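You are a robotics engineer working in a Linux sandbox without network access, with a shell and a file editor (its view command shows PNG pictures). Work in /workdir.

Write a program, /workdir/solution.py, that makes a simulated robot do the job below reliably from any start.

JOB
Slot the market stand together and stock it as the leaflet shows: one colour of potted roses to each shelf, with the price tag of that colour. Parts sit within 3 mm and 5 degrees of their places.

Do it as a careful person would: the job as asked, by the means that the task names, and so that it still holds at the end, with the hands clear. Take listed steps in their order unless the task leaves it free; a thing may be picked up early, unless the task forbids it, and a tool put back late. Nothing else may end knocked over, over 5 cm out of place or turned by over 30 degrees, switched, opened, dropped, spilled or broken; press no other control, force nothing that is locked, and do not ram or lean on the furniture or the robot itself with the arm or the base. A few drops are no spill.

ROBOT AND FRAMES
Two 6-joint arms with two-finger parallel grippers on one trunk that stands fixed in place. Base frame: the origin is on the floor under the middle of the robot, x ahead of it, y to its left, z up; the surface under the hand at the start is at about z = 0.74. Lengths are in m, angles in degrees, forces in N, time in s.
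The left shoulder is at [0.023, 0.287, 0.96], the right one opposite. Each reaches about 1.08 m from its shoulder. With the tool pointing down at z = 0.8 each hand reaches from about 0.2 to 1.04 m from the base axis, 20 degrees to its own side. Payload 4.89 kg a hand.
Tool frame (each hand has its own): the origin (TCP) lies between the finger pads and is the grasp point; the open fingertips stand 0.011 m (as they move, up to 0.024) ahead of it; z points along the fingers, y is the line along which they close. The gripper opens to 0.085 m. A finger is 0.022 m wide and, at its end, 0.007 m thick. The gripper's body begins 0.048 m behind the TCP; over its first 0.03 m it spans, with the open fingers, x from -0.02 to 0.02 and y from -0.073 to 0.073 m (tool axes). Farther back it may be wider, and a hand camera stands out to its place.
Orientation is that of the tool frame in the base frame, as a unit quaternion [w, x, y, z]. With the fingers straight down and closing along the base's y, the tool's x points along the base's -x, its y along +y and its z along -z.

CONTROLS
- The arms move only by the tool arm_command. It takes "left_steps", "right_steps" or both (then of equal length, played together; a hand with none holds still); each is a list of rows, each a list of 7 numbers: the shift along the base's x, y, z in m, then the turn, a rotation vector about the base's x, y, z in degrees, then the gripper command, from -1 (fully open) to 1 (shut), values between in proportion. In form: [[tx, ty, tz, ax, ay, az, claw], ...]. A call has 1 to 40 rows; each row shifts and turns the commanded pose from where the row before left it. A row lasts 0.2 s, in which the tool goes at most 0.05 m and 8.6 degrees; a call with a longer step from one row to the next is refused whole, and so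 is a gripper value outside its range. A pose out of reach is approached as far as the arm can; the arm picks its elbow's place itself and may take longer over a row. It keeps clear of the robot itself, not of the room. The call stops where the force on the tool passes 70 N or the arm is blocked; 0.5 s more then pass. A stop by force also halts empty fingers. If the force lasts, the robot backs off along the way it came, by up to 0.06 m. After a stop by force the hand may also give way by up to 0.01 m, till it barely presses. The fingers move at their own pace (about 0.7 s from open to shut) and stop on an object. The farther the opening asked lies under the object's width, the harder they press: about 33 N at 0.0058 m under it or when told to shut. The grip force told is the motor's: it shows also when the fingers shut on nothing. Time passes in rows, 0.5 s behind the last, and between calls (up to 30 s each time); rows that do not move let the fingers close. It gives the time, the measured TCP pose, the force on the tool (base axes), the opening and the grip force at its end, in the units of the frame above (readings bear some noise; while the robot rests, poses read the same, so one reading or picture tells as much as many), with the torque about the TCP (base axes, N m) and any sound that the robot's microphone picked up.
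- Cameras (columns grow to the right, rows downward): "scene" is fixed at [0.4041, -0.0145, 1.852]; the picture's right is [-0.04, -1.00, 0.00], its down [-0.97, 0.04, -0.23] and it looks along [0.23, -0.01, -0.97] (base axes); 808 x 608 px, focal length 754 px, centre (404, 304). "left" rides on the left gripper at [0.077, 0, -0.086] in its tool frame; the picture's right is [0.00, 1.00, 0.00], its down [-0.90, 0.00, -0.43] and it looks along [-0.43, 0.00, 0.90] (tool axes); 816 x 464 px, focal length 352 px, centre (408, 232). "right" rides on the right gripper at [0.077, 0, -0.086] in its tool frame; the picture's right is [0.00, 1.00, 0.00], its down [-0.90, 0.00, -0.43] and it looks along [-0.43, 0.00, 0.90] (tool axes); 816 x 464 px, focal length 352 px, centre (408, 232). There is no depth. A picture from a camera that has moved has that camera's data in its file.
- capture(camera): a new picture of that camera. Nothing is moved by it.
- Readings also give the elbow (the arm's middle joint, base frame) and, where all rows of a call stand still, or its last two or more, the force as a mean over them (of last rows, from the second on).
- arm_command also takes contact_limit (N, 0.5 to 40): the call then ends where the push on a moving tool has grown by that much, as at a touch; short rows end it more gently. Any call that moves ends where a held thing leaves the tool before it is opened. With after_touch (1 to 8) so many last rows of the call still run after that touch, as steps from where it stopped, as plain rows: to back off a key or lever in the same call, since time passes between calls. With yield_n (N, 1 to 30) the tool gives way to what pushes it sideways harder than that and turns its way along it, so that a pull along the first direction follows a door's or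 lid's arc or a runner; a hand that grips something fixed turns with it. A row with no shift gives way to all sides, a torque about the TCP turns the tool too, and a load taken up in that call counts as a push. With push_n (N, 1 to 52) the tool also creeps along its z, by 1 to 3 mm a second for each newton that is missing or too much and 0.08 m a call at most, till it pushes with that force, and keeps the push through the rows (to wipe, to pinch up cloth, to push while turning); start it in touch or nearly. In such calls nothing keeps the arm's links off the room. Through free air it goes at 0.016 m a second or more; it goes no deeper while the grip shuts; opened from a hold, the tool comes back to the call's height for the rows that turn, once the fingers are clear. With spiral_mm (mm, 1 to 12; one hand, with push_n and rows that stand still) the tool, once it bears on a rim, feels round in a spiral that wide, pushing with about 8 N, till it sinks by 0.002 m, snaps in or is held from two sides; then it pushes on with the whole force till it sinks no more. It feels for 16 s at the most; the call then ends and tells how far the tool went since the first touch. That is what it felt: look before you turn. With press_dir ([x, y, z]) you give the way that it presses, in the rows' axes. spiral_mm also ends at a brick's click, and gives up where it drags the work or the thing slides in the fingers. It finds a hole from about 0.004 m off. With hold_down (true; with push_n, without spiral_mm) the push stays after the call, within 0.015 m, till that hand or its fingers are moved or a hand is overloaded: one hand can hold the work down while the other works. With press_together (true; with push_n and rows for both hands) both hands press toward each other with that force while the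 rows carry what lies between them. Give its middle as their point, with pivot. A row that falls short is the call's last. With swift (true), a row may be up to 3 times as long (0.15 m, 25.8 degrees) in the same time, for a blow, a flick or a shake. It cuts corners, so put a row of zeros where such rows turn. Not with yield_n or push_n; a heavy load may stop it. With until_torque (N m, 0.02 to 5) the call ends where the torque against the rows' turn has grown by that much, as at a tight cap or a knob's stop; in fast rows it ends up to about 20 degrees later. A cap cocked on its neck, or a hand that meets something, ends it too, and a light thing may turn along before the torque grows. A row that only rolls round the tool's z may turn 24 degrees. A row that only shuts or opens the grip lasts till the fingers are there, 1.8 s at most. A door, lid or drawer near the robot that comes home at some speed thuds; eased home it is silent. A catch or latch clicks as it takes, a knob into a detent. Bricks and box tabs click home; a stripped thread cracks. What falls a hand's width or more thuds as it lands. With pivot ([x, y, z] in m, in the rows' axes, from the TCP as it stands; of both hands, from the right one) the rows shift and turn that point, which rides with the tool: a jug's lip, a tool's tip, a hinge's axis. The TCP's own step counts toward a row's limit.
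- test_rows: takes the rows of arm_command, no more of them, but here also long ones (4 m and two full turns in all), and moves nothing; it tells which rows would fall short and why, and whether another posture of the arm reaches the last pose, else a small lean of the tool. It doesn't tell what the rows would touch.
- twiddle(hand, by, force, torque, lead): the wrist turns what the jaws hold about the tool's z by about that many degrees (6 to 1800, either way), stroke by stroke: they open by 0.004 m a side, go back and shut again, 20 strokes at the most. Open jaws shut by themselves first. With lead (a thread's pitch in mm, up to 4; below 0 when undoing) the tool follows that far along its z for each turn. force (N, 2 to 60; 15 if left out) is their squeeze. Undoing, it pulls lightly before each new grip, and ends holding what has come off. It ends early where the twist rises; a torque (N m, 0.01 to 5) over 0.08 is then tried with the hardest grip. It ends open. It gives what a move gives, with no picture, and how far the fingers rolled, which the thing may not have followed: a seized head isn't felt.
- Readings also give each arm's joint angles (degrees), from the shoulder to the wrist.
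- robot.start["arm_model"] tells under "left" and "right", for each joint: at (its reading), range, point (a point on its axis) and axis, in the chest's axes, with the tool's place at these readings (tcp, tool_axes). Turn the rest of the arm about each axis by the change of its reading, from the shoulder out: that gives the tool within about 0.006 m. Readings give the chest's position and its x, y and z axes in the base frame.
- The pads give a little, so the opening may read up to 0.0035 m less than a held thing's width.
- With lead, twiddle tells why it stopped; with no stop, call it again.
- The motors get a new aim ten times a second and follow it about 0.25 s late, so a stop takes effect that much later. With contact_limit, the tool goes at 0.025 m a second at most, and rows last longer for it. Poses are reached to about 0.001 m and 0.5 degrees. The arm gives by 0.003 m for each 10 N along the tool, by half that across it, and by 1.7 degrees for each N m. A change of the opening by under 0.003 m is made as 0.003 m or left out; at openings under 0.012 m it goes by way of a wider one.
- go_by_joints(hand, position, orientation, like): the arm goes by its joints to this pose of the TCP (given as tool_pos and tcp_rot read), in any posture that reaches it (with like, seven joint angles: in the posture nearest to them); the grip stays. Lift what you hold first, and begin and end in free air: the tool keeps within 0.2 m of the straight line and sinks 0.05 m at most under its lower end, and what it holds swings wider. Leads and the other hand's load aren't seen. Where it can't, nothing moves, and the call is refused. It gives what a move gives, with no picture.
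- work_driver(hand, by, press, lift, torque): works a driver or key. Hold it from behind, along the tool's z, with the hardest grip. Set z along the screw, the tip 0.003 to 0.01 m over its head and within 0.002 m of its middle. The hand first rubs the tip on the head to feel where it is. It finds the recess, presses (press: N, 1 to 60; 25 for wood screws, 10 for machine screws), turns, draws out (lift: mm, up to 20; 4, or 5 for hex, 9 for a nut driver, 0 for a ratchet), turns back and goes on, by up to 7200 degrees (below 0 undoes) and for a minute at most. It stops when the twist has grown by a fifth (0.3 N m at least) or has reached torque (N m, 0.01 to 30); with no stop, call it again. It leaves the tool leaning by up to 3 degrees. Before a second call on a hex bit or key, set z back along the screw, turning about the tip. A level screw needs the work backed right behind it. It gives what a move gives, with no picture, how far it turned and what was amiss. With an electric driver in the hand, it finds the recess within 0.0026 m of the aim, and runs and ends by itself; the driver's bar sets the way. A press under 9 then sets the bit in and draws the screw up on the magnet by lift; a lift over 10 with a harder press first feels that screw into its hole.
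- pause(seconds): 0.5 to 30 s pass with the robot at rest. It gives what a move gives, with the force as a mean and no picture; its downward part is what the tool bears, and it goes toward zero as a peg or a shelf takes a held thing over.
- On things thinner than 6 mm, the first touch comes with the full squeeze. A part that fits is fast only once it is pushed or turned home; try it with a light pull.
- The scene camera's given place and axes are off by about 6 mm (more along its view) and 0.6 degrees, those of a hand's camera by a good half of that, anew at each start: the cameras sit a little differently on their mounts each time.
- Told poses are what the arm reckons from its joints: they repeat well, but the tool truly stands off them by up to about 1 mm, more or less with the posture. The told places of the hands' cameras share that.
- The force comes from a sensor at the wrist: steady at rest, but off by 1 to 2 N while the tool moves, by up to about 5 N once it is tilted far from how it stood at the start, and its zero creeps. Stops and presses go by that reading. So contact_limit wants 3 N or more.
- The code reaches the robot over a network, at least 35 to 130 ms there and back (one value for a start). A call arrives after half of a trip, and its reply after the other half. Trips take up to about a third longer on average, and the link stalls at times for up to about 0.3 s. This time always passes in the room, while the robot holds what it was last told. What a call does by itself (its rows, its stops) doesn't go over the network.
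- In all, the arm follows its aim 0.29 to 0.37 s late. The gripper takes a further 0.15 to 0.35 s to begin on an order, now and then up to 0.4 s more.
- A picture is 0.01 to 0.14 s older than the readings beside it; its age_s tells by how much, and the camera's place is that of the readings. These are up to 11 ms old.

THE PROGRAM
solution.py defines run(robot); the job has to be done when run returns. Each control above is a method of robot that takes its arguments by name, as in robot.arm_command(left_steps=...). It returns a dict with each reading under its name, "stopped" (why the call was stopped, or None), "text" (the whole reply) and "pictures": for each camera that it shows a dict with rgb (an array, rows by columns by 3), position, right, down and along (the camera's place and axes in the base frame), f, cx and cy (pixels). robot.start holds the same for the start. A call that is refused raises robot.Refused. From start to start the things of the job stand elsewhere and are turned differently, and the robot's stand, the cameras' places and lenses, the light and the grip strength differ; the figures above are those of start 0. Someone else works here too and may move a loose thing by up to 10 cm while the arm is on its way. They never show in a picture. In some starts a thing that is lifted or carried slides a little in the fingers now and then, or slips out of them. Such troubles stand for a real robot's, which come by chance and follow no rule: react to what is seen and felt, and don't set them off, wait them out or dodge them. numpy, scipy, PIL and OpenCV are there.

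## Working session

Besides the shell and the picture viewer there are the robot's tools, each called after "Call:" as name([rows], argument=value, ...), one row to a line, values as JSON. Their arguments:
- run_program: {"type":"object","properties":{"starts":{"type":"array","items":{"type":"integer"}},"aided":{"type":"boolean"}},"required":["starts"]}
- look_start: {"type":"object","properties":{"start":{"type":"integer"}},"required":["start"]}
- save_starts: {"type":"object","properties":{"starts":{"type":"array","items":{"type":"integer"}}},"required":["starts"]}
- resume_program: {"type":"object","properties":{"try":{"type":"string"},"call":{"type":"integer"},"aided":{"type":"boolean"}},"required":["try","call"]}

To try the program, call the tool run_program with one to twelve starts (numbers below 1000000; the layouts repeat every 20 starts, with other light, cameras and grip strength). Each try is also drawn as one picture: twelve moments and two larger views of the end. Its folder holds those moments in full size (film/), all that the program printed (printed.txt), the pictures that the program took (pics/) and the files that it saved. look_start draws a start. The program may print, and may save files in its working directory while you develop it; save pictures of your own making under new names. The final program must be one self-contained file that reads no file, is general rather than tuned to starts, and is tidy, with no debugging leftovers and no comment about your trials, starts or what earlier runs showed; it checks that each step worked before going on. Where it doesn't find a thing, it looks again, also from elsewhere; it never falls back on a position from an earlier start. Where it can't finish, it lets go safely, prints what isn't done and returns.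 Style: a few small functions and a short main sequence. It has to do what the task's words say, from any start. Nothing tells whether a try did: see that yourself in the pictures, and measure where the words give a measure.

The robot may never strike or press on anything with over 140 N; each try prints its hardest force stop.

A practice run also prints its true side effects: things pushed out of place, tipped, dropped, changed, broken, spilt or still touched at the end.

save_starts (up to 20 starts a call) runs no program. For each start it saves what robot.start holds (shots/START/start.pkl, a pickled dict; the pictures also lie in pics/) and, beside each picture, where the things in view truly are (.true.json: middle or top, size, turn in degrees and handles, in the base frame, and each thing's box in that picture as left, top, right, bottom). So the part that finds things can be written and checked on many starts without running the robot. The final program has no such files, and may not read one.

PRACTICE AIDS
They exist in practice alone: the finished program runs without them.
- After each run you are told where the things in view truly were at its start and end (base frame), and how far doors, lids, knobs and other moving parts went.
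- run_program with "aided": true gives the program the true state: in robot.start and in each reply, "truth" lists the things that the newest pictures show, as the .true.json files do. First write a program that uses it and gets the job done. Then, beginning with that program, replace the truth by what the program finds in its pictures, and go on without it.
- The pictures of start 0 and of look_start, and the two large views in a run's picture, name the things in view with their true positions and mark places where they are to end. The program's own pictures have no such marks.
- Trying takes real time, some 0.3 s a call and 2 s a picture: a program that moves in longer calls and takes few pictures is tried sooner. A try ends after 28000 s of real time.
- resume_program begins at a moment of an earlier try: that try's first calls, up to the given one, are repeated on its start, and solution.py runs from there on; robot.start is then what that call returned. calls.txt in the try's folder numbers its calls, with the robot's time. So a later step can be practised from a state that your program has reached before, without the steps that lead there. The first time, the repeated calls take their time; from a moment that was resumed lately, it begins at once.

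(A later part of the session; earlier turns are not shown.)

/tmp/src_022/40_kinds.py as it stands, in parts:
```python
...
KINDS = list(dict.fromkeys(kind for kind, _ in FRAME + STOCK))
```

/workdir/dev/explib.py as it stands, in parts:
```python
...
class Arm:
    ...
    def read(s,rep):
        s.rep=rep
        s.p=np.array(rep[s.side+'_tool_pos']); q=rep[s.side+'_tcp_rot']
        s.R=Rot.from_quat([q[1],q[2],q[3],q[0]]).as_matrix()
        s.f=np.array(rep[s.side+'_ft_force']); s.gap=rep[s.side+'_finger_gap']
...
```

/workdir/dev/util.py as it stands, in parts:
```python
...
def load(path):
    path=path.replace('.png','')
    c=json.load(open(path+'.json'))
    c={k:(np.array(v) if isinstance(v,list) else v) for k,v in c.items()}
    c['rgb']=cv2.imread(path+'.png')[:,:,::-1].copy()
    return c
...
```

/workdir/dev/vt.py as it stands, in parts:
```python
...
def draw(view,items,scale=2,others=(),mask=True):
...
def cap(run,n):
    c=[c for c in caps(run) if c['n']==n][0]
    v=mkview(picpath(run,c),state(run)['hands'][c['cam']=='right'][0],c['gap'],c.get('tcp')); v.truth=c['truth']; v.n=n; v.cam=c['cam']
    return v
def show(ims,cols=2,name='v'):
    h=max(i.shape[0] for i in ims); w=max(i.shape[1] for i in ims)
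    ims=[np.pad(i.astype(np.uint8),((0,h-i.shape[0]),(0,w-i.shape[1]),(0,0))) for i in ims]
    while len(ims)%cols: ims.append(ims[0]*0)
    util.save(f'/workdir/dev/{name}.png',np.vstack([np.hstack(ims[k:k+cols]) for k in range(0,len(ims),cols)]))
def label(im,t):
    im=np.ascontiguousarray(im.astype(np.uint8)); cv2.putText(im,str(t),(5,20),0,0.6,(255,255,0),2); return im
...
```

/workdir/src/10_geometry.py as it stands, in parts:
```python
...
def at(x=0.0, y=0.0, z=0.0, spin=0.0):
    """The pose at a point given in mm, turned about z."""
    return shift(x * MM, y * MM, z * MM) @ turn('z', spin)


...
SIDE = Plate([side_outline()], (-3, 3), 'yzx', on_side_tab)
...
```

```bash
cd /workdir && cat > dev/t45.py <<'E'
exec(open('/workdir/dev/vt.py').read())
D=pickle.load(open('/workdir/dev/inhand.pkl','rb')); kinds={k.name:k for k in KINDS}
ims=[]
for R,n,kn,held,tr,old in D:
    if kn!='side' or (R[:3]+'_'+R[9:],n) not in (('020_41',50),('020_51',50),('017_10',54),('022_66',86),('022_76',74),('017_28',52),('016_21',64),('020_18',67),('016_21',50),('022_68',72),('020_45',62),('022_63',40)): continue
    v=cap(R,n); T=v.tool@at(*np.round(tr)*[0,0,1])@held
    im=draw(v,[(SIDE,T)],3,mask=False)[:1150,1165:1315]
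    ims.append(label(im,'%s %d'%(R[9:],round(tr[2]))))
show(ims,12)
E
python3 dev/t45.py
```

```text
(no output)
```

View /workdir/dev/v.png

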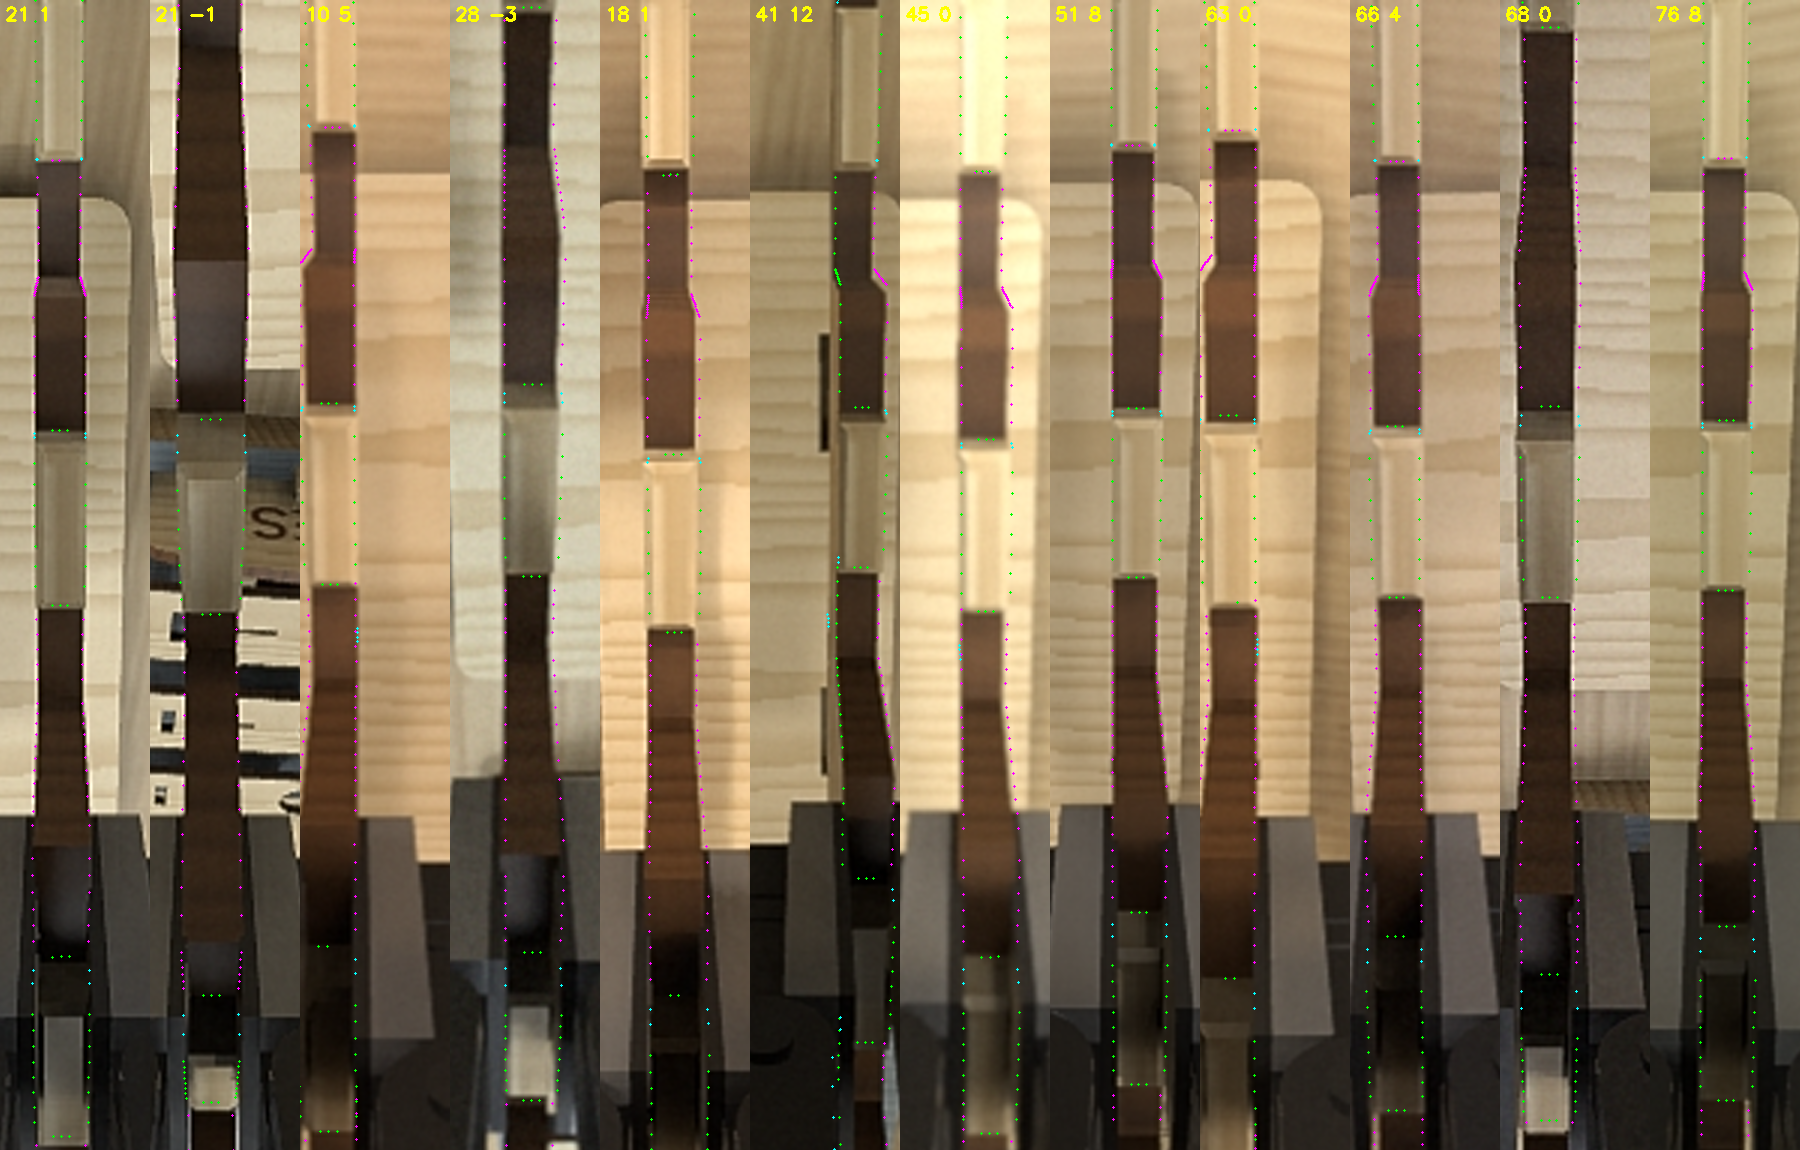

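```bash
cd /workdir; ls; wc -l src/*.py; cat dev/build.sh
```

```text
dev
old
pics
runs
shots
solution.py
src
start0
  233 src/10_geometry.py
  327 src/20_vision.py
  178 src/30_hand.py
  273 src/40_kinds.py
  217 src/50_room.py
  326 src/60_steps.py
 1554 total
#!/bin/bash
# build.sh [extra files]: solution.py = src/*.py + extras
cd /workdir; cat src/*.py "$@" > solution.py; python3 -c "import ast;ast.parse(open('solution.py').read())"
```

```bash
cd /workdir; cat src/10_geometry.py src/20_vision.py
```

```text
import contextlib
import itertools
from collections import namedtuple

import cv2
import numpy as np
from scipy.spatial import cKDTree
from scipy.spatial.transform import Rotation

MM = 0.001
TABLE = 0.74
TRAY = TABLE + 0.018


# ---------------------------------------------------------------- poses

def shift(x=0.0, y=0.0, z=0.0):
    T = np.eye(4)
    T[:3, 3] = x, y, z
    return T


def turn(axis, degrees):
    T = np.eye(4)
    T[:3, :3] = Rotation.from_euler(axis, degrees, degrees=True).as_matrix()
    return T


def at(x=0.0, y=0.0, z=0.0, spin=0.0):
    """The pose at a point given in mm, turned about z."""
    return shift(x * MM, y * MM, z * MM) @ turn('z', spin)


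def nudge(six):
    """The pose for a shift (m) and a rotation vector (degrees)."""
    T = shift(*six[:3])
    T[:3, :3] = Rotation.from_rotvec(six[3:], degrees=True).as_matrix()
    return T


def as_six(T):
    return np.r_[T[:3, 3], Rotation.from_matrix(T[:3, :3]).as_rotvec(degrees=True)]


def step_to(a, b):
    """The shift and the turn, in the base's axes, that take pose a to pose b."""
    return np.r_[b[:3, 3] - a[:3, 3], as_six(b @ inv(a))[3:]]


def stepped(T, step):
    return shift(*T[:3, 3]) @ nudge(step) @ shift(*-T[:3, 3]) @ T


def raised(T, height):
    return shift(z=height) @ T


def at_height(T, z):
    return raised(T, z - T[2, 3])


def apply(T, points):
    return np.asarray(points, float) @ T[:3, :3].T + T[:3, 3]


def middle(shape, T):
    return apply(T, (shape.points.min(0) + shape.points.max(0)) / 2)


def resting(shape, T, z):
    """The pose, turned as T is, in which a shape rests at this height with its middle over the origin."""
    return shift(*-middle(shape, T)[:2], z - apply(T, shape.points)[:, 2].min()) @ T


def overlap(shape, T, other, pose):
    """Whether a shape shares so much of its edges with another that both must be one thing."""
    return np.mean(cKDTree(apply(pose, other.points)).query(apply(T, shape.points))[0] < 5 * MM) > 0.35


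def distance(a, b):
    return np.linalg.norm(np.subtract(a, b), axis=-1)


def unit(v):
    return v / np.maximum(np.linalg.norm(v, axis=-1, keepdims=True), 1e-12)


inv = np.linalg.inv
SAME, DOWN = np.eye(4), turn('y', 180)


# ---------------------------------------------------------------- shapes of the kit (mm)

def box(u0, u1, v0, v1):
    return [(u0, v0), (u1, v0), (u1, v1), (u0, v1)]


def slot(u, v, du, dv):
    return box(u - du / 2, u + du / 2, v - dv / 2, v + dv / 2)[::-1]


def disc(u, v, radius, count=28):
    return [(u + radius * np.cos(a), v + radius * np.sin(a)) for a in np.arange(count) * 2 * np.pi / count]


def rounded(du, dv, radius):
    corners = [(1, 1), (-1, 1), (-1, -1), (1, -1)]
    return [(su * (du / 2 - radius) + radius * np.cos(a), sv * (dv / 2 - radius) + radius * np.sin(a))
            for k, (su, sv) in enumerate(corners) for a in np.linspace(k, k + 1, 5) * np.pi / 2]


class Plate:
    """A part cut from sheet: an outline and holes in the sheet's (u, v), between two depths w.

    `axes` names the part's axes that u, v and w run along. Cut edges are dark and faces are light;
    `pale` tells which stretches of the outline are light as well. `labels` lie on both faces and count as dark.
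    """

    def __init__(self, rings, depths, axes='xyz', pale=lambda u, v: False, labels=(), pitch=2.5):
        rings = [np.array(ring, float) * MM for ring in rings]
        self.depths = np.array(depths, float) * MM
        self.basis = np.eye(3)[['xyz'.index(a) for a in axes]]
        self.starts = np.vstack(rings)
        self.ends = np.vstack([np.roll(ring, -1, 0) for ring in rings])
        rows = [row for ring in rings for row in self._edge_samples(ring, pale, pitch * MM)]
        rows += [(point, tangent, face, face, inward, -inward, (True, False)) for label in labels
                 for point, tangent, face, _, inward, _, _ in self._edge_samples(np.array(label) * MM, pale, pitch * MM)
                 if face[2]]
        vectors = np.array([row[:6] for row in rows]) @ self.basis
        self.points, self.tangents = vectors[:, 0], vectors[:, 1]
        self.normals, self.inwards = vectors[:, 2:4], vectors[:, 4:6]
        self.light = np.array([row[6] for row in rows])

    def _edge_samples(self, ring, pale, pitch):
        """Points on the edges, each with its tangent and the normal, inward way and tone of its two faces."""
        w = np.array([0.0, 0.0, 1.0])
        corners = np.c_[ring, np.zeros(len(ring))]
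        for a, b, c in zip(corners, np.roll(corners, -1, 0), np.roll(corners, -2, 0)):
            t, t2, length = unit(b - a), unit(c - b), np.linalg.norm(b - a)
            out, tone = np.cross(t, w), pale(*(a + b)[:2] / 2 / MM)
            count = int(np.clip(length / pitch, 1, 8 + length / (4 * pitch)))
            for s, (depth, up) in itertools.product((np.arange(count) + 1) / (count + 1), zip(self.depths, (-1, 1))):
                yield a + s * (b - a) + depth * w, t, up * w, out, -out, -up * w, (True, tone)
            if t @ t2 < 0.5:
                for s in (0.35, 0.5, 0.65):
                    depth = self.depths @ (s, 1 - s)
                    yield b + depth * w, w, out, np.cross(t2, w), -t, t2, (tone, pale(*(b + c)[:2] / 2 / MM))

    def hides(self, eye, points):
        """Which points the part hides from the eye; all in the part's frame."""
        eye, points = self.basis @ eye, points @ self.basis.T
        ray = points - eye
        reach = 1 - 0.6 * MM / np.linalg.norm(ray, axis=1)
        span = (self.depths - eye[2]) / np.where(np.abs(ray[:, 2:]) < 1e-9, 1e-9, ray[:, 2:])
        near, far = np.maximum(span.min(1), 0), np.minimum(span.max(1), reach)
        covered = np.zeros(len(points), bool)
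        through = near < far
        p = (eye[:2] + ray[:, :2] * near[:, None])[through, None]
        d = (ray[:, :2] * (far - near)[:, None])[through, None]
        a, e = self.starts - p, self.ends - self.starts
        det = d[..., 0] * e[:, 1] - d[..., 1] * e[:, 0] + 1e-18
        along_ray = (a[..., 0] * e[:, 1] - a[..., 1] * e[:, 0]) / det
        along_edge = (a[..., 0] * d[..., 1] - a[..., 1] * d[..., 0]) / det
        met = (along_edge >= 0) & (along_edge < 1) & (along_ray > 0)
        covered[through] = (met.sum(1) % 2 == 1) | (met & (along_ray < 1)).any(1)
        return covered


class Group:
    """Several parts, each with its pose, taken as one rigid shape."""

    def __init__(self, parts):
        self.parts = parts
        self.points = np.vstack([apply(T, shape.points) for shape, T in parts])
        self.tangents, self.normals, self.inwards = (
            np.vstack([getattr(shape, name) @ T[:3, :3].T for shape, T in parts])
            for name in ('tangents', 'normals', 'inwards'))
        self.light = np.vstack([shape.light for shape, _ in parts])

    def hides(self, eye, points):
        return hidden(self.parts, eye, points)


def hidden(things, eye, points):
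    """Which points any of the things, each a shape with its pose, hides from the eye."""
    covered = np.zeros(len(points), bool)
    for shape, T in things:
        covered[~covered] = shape.hides(apply(inv(T), eye), apply(inv(T), points[~covered]))
    return covered


SIDE_X = 110
FOOT_SLOT_Y = (-50, 50)
STEP_Y, STEP_Z = (-62, -12, 38), (26, 62, 98)
POST_Y, POST_Z = 76, 170
HOLE_X, TAG_X = (-74, -21, 32), 78


def side_outline():
    ring = [(-87, 0)]
    for y in FOOT_SLOT_Y:
        ring += [(y - 15, 0), (y - 15, -12), (y + 15, -12), (y + 15, 0)]
    ring += [(89, 0), (89, POST_Z), (POST_Y + 3.1, POST_Z), (POST_Y + 3.1, POST_Z - 14), (POST_Y - 3.1, POST_Z - 14),
             (POST_Y - 3.1, POST_Z), (63, POST_Z)]
    for y, z in zip(STEP_Y[::-1], STEP_Z[::-1]):
        ring += [(y + 25, z), (y + 10, z), (y + 10, z + 6.5), (y - 10, z + 6.5), (y - 10, z), (y - 25, z)]
    return ring


def sign_top(x):
    return 36 + 12 * np.sqrt(1 - (x / 126) ** 2)


def sign_outline():
    ring = [(-126, 0)]
    for x in (-SIDE_X, SIDE_X):
        ring += [(x - 3.2, 0), (x - 3.2, 10), (x + 3.2, 10), (x + 3.2, 0)]
    return ring + [(126, 0)] + [(x, sign_top(x)) for x in np.linspace(126, -126, 29)]


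def on_side_tab(u, v):
    return v < -1 or any(abs(u - y) < 11 and v > z + 1 for y, z in zip(STEP_Y, STEP_Z))


FOOT = Plate([rounded(256, 196, 8)] + [slot(x, y, 6.2, 30.2) for x in (-SIDE_X, SIDE_X) for y in FOOT_SLOT_Y], (-18, 0))
SIDE = Plate([side_outline()], (-3, 3), 'yzx', on_side_tab)
SHELF = Plate([rounded(252, 45, 4), slot(-SIDE_X, 0, 6.5, 20.5), slot(SIDE_X, 0, 6.5, 20.5), slot(TAG_X, 0, 20.3, 3.3)]
              + [disc(x, 0, 13.9)[::-1] for x in HOLE_X], (0, 6))
SIGN = Plate([sign_outline()], (-3, 3), 'xzy')
TAG = Plate([box(-18, 18, 0, 28)], (-1.5, 1.5), 'xzy', lambda u, v: True, [slot(0, 15, 25.9, 16.3)], pitch=1.5)
ROSE = Group([(Plate([disc(0, 0, radius, 16)], heights), SAME)
              for radius, heights in ((12, (0, 10)), (16, (18, 26)), (14.5, (35, 45)), (6, (45, 48)))])
ROSE_HEAD = 36 * MM


# ---------------------------------------------------------------- the gripper's shape

CAMERA_MOUNT = at(77, 0, -86) @ turn('y', -25.53) @ turn('z', 90)
BODY_BOXES = np.array([[(-20, 20), (-73, 73), (-80, -48)], [(-42, 42), (-42, 42), (-190, -75)],
                       [(-56, 97), (-24, 24), (-120, -78)], [(-46, 46), (-46, 46), (-290, -190)]]) * MM


def finger_reach(gap):
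    """How far the fingertips stand ahead of the grasp point at this opening."""
    return np.sqrt(57.15 ** 2 - (gap / MM / 2 - 4.9) ** 2) * MM - 0.0328


def finger_boxes(gap):
    """Boxes round both fingers at this opening, in the tool's frame: (box, axis, low or high)."""
    tip, half = finger_reach(gap) / MM, gap / MM / 2
    one = np.array([[(-11, 11), (half, half + 7), (tip - 6, tip)],
                    [(-11, 11), (half, half + 13), (tip - 39, tip - 6)],
                    [(-15, 15), (half, half + 30), (tip - 59, tip - 39)],
                    [(-20, 20), (0.6 * half, min(half + 45, 73)), (-62, tip - 59)]])
    other = one.copy()
    other[:, 1] = -one[:, 1, ::-1]
    return np.vstack([one, other]) * MM


def gripper_boxes(gap, filled=False):
    """Boxes round the whole gripper; if `filled`, also round the room between the fingertips."""
    fingers = finger_boxes(gap)
    if filled:
        fingers[0, 1, 0] = -gap / 2
    return np.vstack([fingers, BODY_BOXES])


def lowest(boxes, T, way=(0, 0, 1)):
    """For each box at this pose of the tool, the least coordinate that it has along a direction."""
    return way @ T[:3, 3] + (boxes * (way @ T[:3, :3])[:, None]).min(2).sum(1)


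# ---------------------------------------------------------------- pictures

TINTS = {'red': lambda r, g, b: r - np.maximum(g, b),
         'yellow': lambda r, g, b: np.minimum(r, g) - b,
         'purple': lambda r, g, b: b - g}


class View:
    """A picture with its camera. `lens` is that camera's mounting error, shared by all its pictures.

    For a hand's camera, the tool's place and opening are given: the tool's reading then fixes the camera's place.
    """

    def __init__(self, picture, lens=np.zeros(6), tcp=None, gap=None):
        self.rgb = np.asarray(picture['rgb'], np.uint8)
        self.told = shift(*picture['position'])
        axes = np.column_stack([picture['right'], picture['down'], picture['along']])
        self.told[:3, :3] = Rotation.from_matrix(axes).as_matrix()
        self.f, self.centre = picture['f'], np.array([picture['cx'], picture['cy']]) - 0.5
        self.lens, self.tones, self.found = lens, {}, {}
        self.free = np.zeros(self.rgb.shape[:2], np.uint8)
        self.free[2:-6, 2:-2] = 1
        if tcp is not None:
            self.tool = self.told @ inv(CAMERA_MOUNT)
            self.tool[:3, 3] = tcp
            self.told = self.tool @ CAMERA_MOUNT
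            for block in finger_boxes(gap) + (-0.7 * MM, 0.7 * MM):
                pixels = self.project(apply(self.tool, list(itertools.product(*block))))
                cv2.fillConvexPoly(self.free, cv2.convexHull(pixels.round().astype(np.int32)), 0)

    @property
    def pose(self):
        return self.told @ nudge(self.lens)

    @property
    def eye(self):
        return self.pose[:3, 3]

    def tone(self, colour):
        """An image in which things of this colour are bright; about 0 to 1."""
        if colour not in self.tones:
            raw = self.rgb.astype(np.float32)
            rgb = cv2.GaussianBlur(raw, (0, 0), 0.8)
            if colour in TINTS:
                image = TINTS[colour](*rgb.transpose(2, 0, 1)) / (rgb.max(2) + 8)
            elif colour == 'white':
                rgb *= (0.84, 0.91, 1)  # the pots' white is a warm one, and the trays' grey a cool one
                image = (rgb.min(2) / 255) ** 2.2 * (rgb.min(2) / (rgb.max(2) + 1)) ** 2
            else:
                image = cv2.GaussianBlur(((raw[..., 1:] / 255) ** 2.2).mean(2), (0, 0), 0.7)
            self.tones[colour] = image
        return self.tones[colour]

    def project(self, points, pose=None):
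        local = apply(inv(self.pose if pose is None else pose), points)
        return self.centre + self.f * local[..., :2] / np.maximum(local[..., 2:], 1e-3)

    def rays(self, pixels):
        flat = (np.asarray(pixels, float) - self.centre) / self.f
        return unit(np.concatenate([flat, np.ones_like(flat[..., :1])], -1) @ self.pose[:3, :3].T)

    def steepness(self, points):
        return unit(self.eye - points)[..., 2]

    def sample(self, colour, pixels):
        """The tone at these pixels; nan outside the picture and on the fingers."""
        grid = np.clip(pixels, -9, 9999).astype(np.float32).reshape(len(pixels), -1, 2)
        values = cv2.remap(self.tone(colour), grid, None, cv2.INTER_LINEAR)
        values[cv2.remap(self.free, grid, None, cv2.INTER_NEAREST) == 0] = np.nan
        return values.reshape(pixels.shape[:-1])


def contrast(inside, outside, colour):
    return inside - outside if colour in TINTS else (inside - outside) / (inside + outside + 0.03)


def best_views(views, points, count=4):
    """The views that show most of these points from near and from above."""
    def merit(view):
        shown = ~np.isnan(view.sample('wood', view.project(points)))
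        return np.mean(shown * view.steepness(points) / distance(view.eye, points))
    return sorted(views, key=merit)[-count:]


# ---------------------------------------------------------------- fitting a shape's edges to pictures

def visible_edges(view, shape, T, colour, others):
    """The shape's edge points in sight, their normals in the picture and the sign of the contrast due there."""
    eye = apply(inv(T), view.eye)
    facing = np.einsum('nfk,nk->nf', shape.normals, unit(eye - shape.points)) > 0.02
    keep = facing.any(1) & ~(facing.all(1) & (shape.light[:, 0] == shape.light[:, 1]))
    keep[keep] = ~hidden([(shape, T), *others], view.eye, apply(T, shape.points[keep]))
    index = np.flatnonzero(keep)
    face = np.where(facing[index, 0], 0, 1)
    points = shape.points[index]
    pixels = view.project(apply(T, points))
    along = unit(view.project(apply(T, points + MM * shape.tangents[index])) - pixels)
    inward = view.project(apply(T, points + MM * shape.inwards[index, face])) - pixels
    across = along[:, ::-1] * (1, -1)
    across *= np.where((across * inward).sum(1) < 0, -1, 1)[:, None]
    sign = np.where(shape.light[index, face], 1, -1)
    if colour not in TINTS:
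        shaded = shape.normals[index, face] @ T[2, :3] < 0.7
        sign[shaded & (sign > 0) & ~facing[index].all(1)] = 0
    return points, pixels, across, sign


def match_edges(view, shape, T, colour, others, reach):
    """For each edge point in sight, the best edge within `reach` pixels across it, and that edge's strength.

    From close by, a coloured thing's edges are taken by brightness, since those of its tint shift with the background.
    """
    points, pixels, across, sign = visible_edges(view, shape, T, colour, others)
    if not len(points):
        return points, pixels, across, np.zeros(0)
    due = np.ones(len(points), bool)
    if colour in TINTS and reach <= 2:
        outer, inner = (view.sample(colour, pixels + way * across) for way in (-1.5, 1.5))
        due, colour, sign = sign * (inner - outer) > 0.02, 'wood', 0 * sign
    steps = np.arange(-reach - 1, reach + 1.25, 0.5)
    lines = pixels[:, None, None] + steps[:, None, None] * across[:, None, None] \
        + np.array([-1.0, 0, 1])[:, None] * (across[:, ::-1] * (1, -1))[:, None, None]
    profile = view.sample(colour, lines).mean(2)
    seen = ~np.isnan(profile).any(1)
    points, pixels, across, sign, due, profile = (a[seen] for a in (points, pixels, across, sign, due, profile))
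    slope = profile[:, 2:] - profile[:, :-2]
    if colour not in TINTS:
        slope /= 2 * profile.mean(1, keepdims=True) + 0.03
    strength = np.where(sign[:, None] == 0, np.abs(slope), sign[:, None] * slope)
    steps = steps[1:-1]
    peak = (strength[:, 1:-1] >= strength[:, :-2]) & (strength[:, 1:-1] > strength[:, 2:])
    best = 1 + (peak * strength[:, 1:-1] * np.exp(-0.7 * (steps[1:-1] / reach) ** 2)).argmax(1)
    rows = np.arange(len(best))
    before, top, after = (strength[rows, best + k] for k in (-1, 0, 1))
    offset = steps[best] + 0.25 * np.clip((after - before) / np.maximum(2 * top - before - after, 1e-6), -1, 1)
    return points, pixels + offset[:, None] * across, across, np.where(peak[rows, best - 1] & due, top, 0)


def solve(residuals, x, spread, weight, tolerance, rounds=3):
    """Robust least squares from x on; `spread` tells how far each unknown is expected to lie from zero."""
    x, free = x.copy(), np.flatnonzero(spread)
    for _ in range(rounds):
        r = residuals(x)
        J = np.column_stack([(residuals(x + 1e-4 * spread * np.eye(len(x))[k]) - r) / 1e-4 for k in free])
        w = weight / (1 + (r / tolerance) ** 2) ** 2
        step = np.linalg.solve(J.T @ (J * w[:, None]) + np.eye(len(free)), -J.T @ (w * r) - x[free] / spread[free])
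        x[free] += step * spread[free]
    return x


def fit(views, shape, guess, spread, colour='wood', others=(), reaches=(8, 5, 3, 2, 2), frame=None, lens_spread=(0,) * 6):
    """Refine a shape's pose on its edges. Returns the share of its edges in sight that were found, and the pose.

    `spread` gives the guess's doubt along and about the base's axes, or those of `frame` (mm, degrees).
    With `lens_spread` the camera's mounting error is refined as well.
    """
    frame = shift(*middle(shape, guess)) if frame is None else frame
    local = inv(frame) @ guess
    spread = np.r_[spread, lens_spread] * np.tile([MM, MM, MM, 1, 1, 1], 2)
    x = np.r_[np.zeros(6), views[0].lens]
    for reach in reaches:
        found = [match_edges(view, shape, frame @ nudge(x[:6]) @ local, colour, others, reach) for view in views]
        strength = np.concatenate([f[3] for f in found])
        if len(strength) < 15:
            return 0.0, guess

        def residuals(x):
            T = frame @ nudge(x[:6]) @ local
            poses = [view.told @ nudge(x[6:]) if spread[6:].any() else view.pose for view in views]
            return np.concatenate([((view.project(apply(T, points), pose) - pixels) * across).sum(1)
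                                   for view, pose, (points, pixels, across, _) in zip(views, poses, found)])

        x = solve(residuals, x, spread, np.clip(strength / 0.15, 0, 1) ** 2, 0.6 * reach)
        views[0].lens[:] = x[6:]
    return float(np.mean((np.abs(residuals(x)) < 1.0) & (strength > 0.03))), frame @ nudge(x[:6]) @ local


def surest(fits):
    return max(fits, key=lambda pair: pair[0], default=(0.0, None))


# ---------------------------------------------------------------- searching the table

def contrast_maps(views, colour, xs, ys, z):
    """Over a level grid, the mean contrast across an edge for each of 16 ways that it may face."""
    grid = np.stack([*np.meshgrid(xs, ys, indexing='ij'), np.full((len(xs), len(ys)), z)], -1)
    total, count = np.zeros((2, 8) + grid.shape[:2], np.float32)
    for view in views:
        image = view.sample(colour, view.project(grid))
        image[view.steepness(grid) < 0.6] = np.nan
        for k in range(8):
            dx, dy = np.cos(k * np.pi / 8), np.sin(k * np.pi / 8)
            inside, outside = (cv2.warpAffine(image, np.array([[1, 0, -s * dy], [0, 1, -s * dx]]), image.shape[::-1])
                               for s in (1, -1))
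            step = np.clip(contrast(inside, outside, colour) / 0.3, -1, 1)
            total[k] += np.nan_to_num(step)
            count[k] += ~np.isnan(step)
    mean = total / np.maximum(count, min(len(views), 2))
    return np.vstack([mean, -mean])


def upper_edges(shape, rest):
    """A hundred points on the edges of the faces that look up, and the way toward the lighter side at each."""
    index, face = np.nonzero(shape.normals @ rest[2, :3] > 0.85 * np.abs(rest[2, :3]).max())
    some = np.linspace(0, len(index) - 1, 100).astype(int)
    index, face = index[some], face[some]
    lighter = shape.inwards[index, face] @ rest[:3, :3].T * np.where(shape.light[index, face], 1, -1)[:, None]
    return apply(rest, shape.points[index]), np.degrees(np.arctan2(lighter[:, 1], lighter[:, 0]))


def search(views, shape, rests, area, colour='wood', count=8, cell=3 * MM):
    """Likely poses, the best first, of a shape that rests in one of these ways, shifted over the area and turned."""
    edges = [upper_edges(shape, rest) for rest in rests]
    radius = max(np.linalg.norm(points[:, :2], axis=1).max() for points, _ in edges)
    pad = int(radius / cell) + 2
    xs, ys = (np.arange(low - pad * cell, high + pad * cell, cell) for low, high in area)
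    n, m = len(xs) - 2 * pad, len(ys) - 2 * pad
    maps, peaks = {}, []
    for rest, (points, lighter) in zip(rests, edges):
        levels = np.round(points[:, 2] / cell).astype(int)
        maps.update({k: contrast_maps(views, colour, xs, ys, k * cell) for k in set(levels) - set(maps)})
        best, best_yaw = np.zeros((2, n, m), np.float32)
        for yaw in np.arange(0, 360, np.degrees(1.3 * cell / radius)):
            cells = pad + np.round(apply(turn('z', yaw), points)[:, :2] / cell).astype(int)
            score = np.zeros((n, m), np.float32)
            for (i, j), k, way in zip(cells, levels, np.round((lighter + yaw) / 22.5).astype(int) % 16):
                score += maps[k][way, i:i + n, j:j + m]
            best_yaw[score > best] = yaw
            best = np.maximum(best, score)
        for _ in range(count):
            i, j = np.unravel_index(best.argmax(), best.shape)
            peaks.append((best[i, j], shift(xs[pad + i], ys[pad + j]) @ turn('z', best_yaw[i, j]) @ rest))
            for u, v in [(0, 0), *np.round(apply(turn('z', best_yaw[i, j]), points)[:, :2] / cell)]:
                cv2.circle(best, (int(j + v), int(i + u)), 5, 0, -1)
    return [T for _, T in sorted(peaks, key=lambda peak: -peak[0])[:count]]


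def patches(view, colour, tint, least=40):
    """The patches with at least this tint that are wholly in sight: the ray to each, and its two half axes in radians."""
    if (colour, tint, least) in view.found:
        return view.found[colour, tint, least]
    mask = cv2.morphologyEx((view.tone(colour) > tint) * view.free, cv2.MORPH_CLOSE, np.ones((3, 3)))
    _, labels, stats, _ = cv2.connectedComponentsWithStats(mask)
    rim = cv2.erode(view.free, np.ones((3, 3))) == 0
    found = view.found[colour, tint, least] = []
    for k in set(np.flatnonzero(stats[:, cv2.CC_STAT_AREA] > least)) - set(labels[rim]):
        rays = view.rays(np.argwhere(labels == k)[:, ::-1])
        weights = (rays @ view.pose[:3, 2]) ** 3
        variances = np.linalg.eigvalsh(np.cov(rays.T, aweights=weights))
        found.append((unit(weights @ rays), 2 * np.sqrt(np.abs(variances[:0:-1]))))
    return found


def meeting_point(eyes, rays):
    across = np.eye(3) - np.einsum('ni,nj->nij', rays, rays)
    return np.linalg.solve(across.sum(0), np.einsum('nij,nj->i', across, eyes))


def spots(views, colour, tint, least, most):
    """Points over the table where several views see a patch whose half axes lie between these sizes (mm)."""
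    sights = [(view.eye, *patch) for view in views for patch in patches(view, colour, tint)]
    if len(sights) < 2:
        return []
    eyes, rays, sizes = map(np.array, zip(*sights))

    def witnesses(point):
        size = sizes * distance(point, eyes)[:, None] / MM
        miss = np.linalg.norm(np.cross(point - eyes, rays), axis=1)
        return set(np.flatnonzero((miss < 3.5 * MM) & (size > least).all(1) & (size < most).all(1)))

    pairs = [list(pair) for pair in itertools.combinations(range(len(rays)), 2)]
    points = [meeting_point(eyes[pair], rays[pair]) for pair in pairs if rays[pair[0]] @ rays[pair[1]] < 0.99]
    groups = [witnesses(point) for point in points if TABLE - 0.01 < point[2] < TABLE + 0.2]
    found = []
    while groups and len(best := max(groups, key=len)) > 1:
        found.append(meeting_point(eyes[list(best)], rays[list(best)]))
        groups = [group for group in groups if not group & best]
    return found


def table_end(view, side):
    """How far out to this side the view shows the table's wood."""
    xs, ys = np.arange(0.56, 0.9, 0.02), np.arange(-0.2, 1.0, 0.005)
    grid = np.stack(np.broadcast_arrays(xs, side * ys[:, None], TABLE), -1)
    tone = view.sample('yellow', view.project(grid))
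    seen = (~np.isnan(tone)).sum(1) > 2
    profile = np.nanmedian(tone[seen], axis=1)
    return ys[seen][profile > 0.7 * np.percentile(profile, 85)].max()
```

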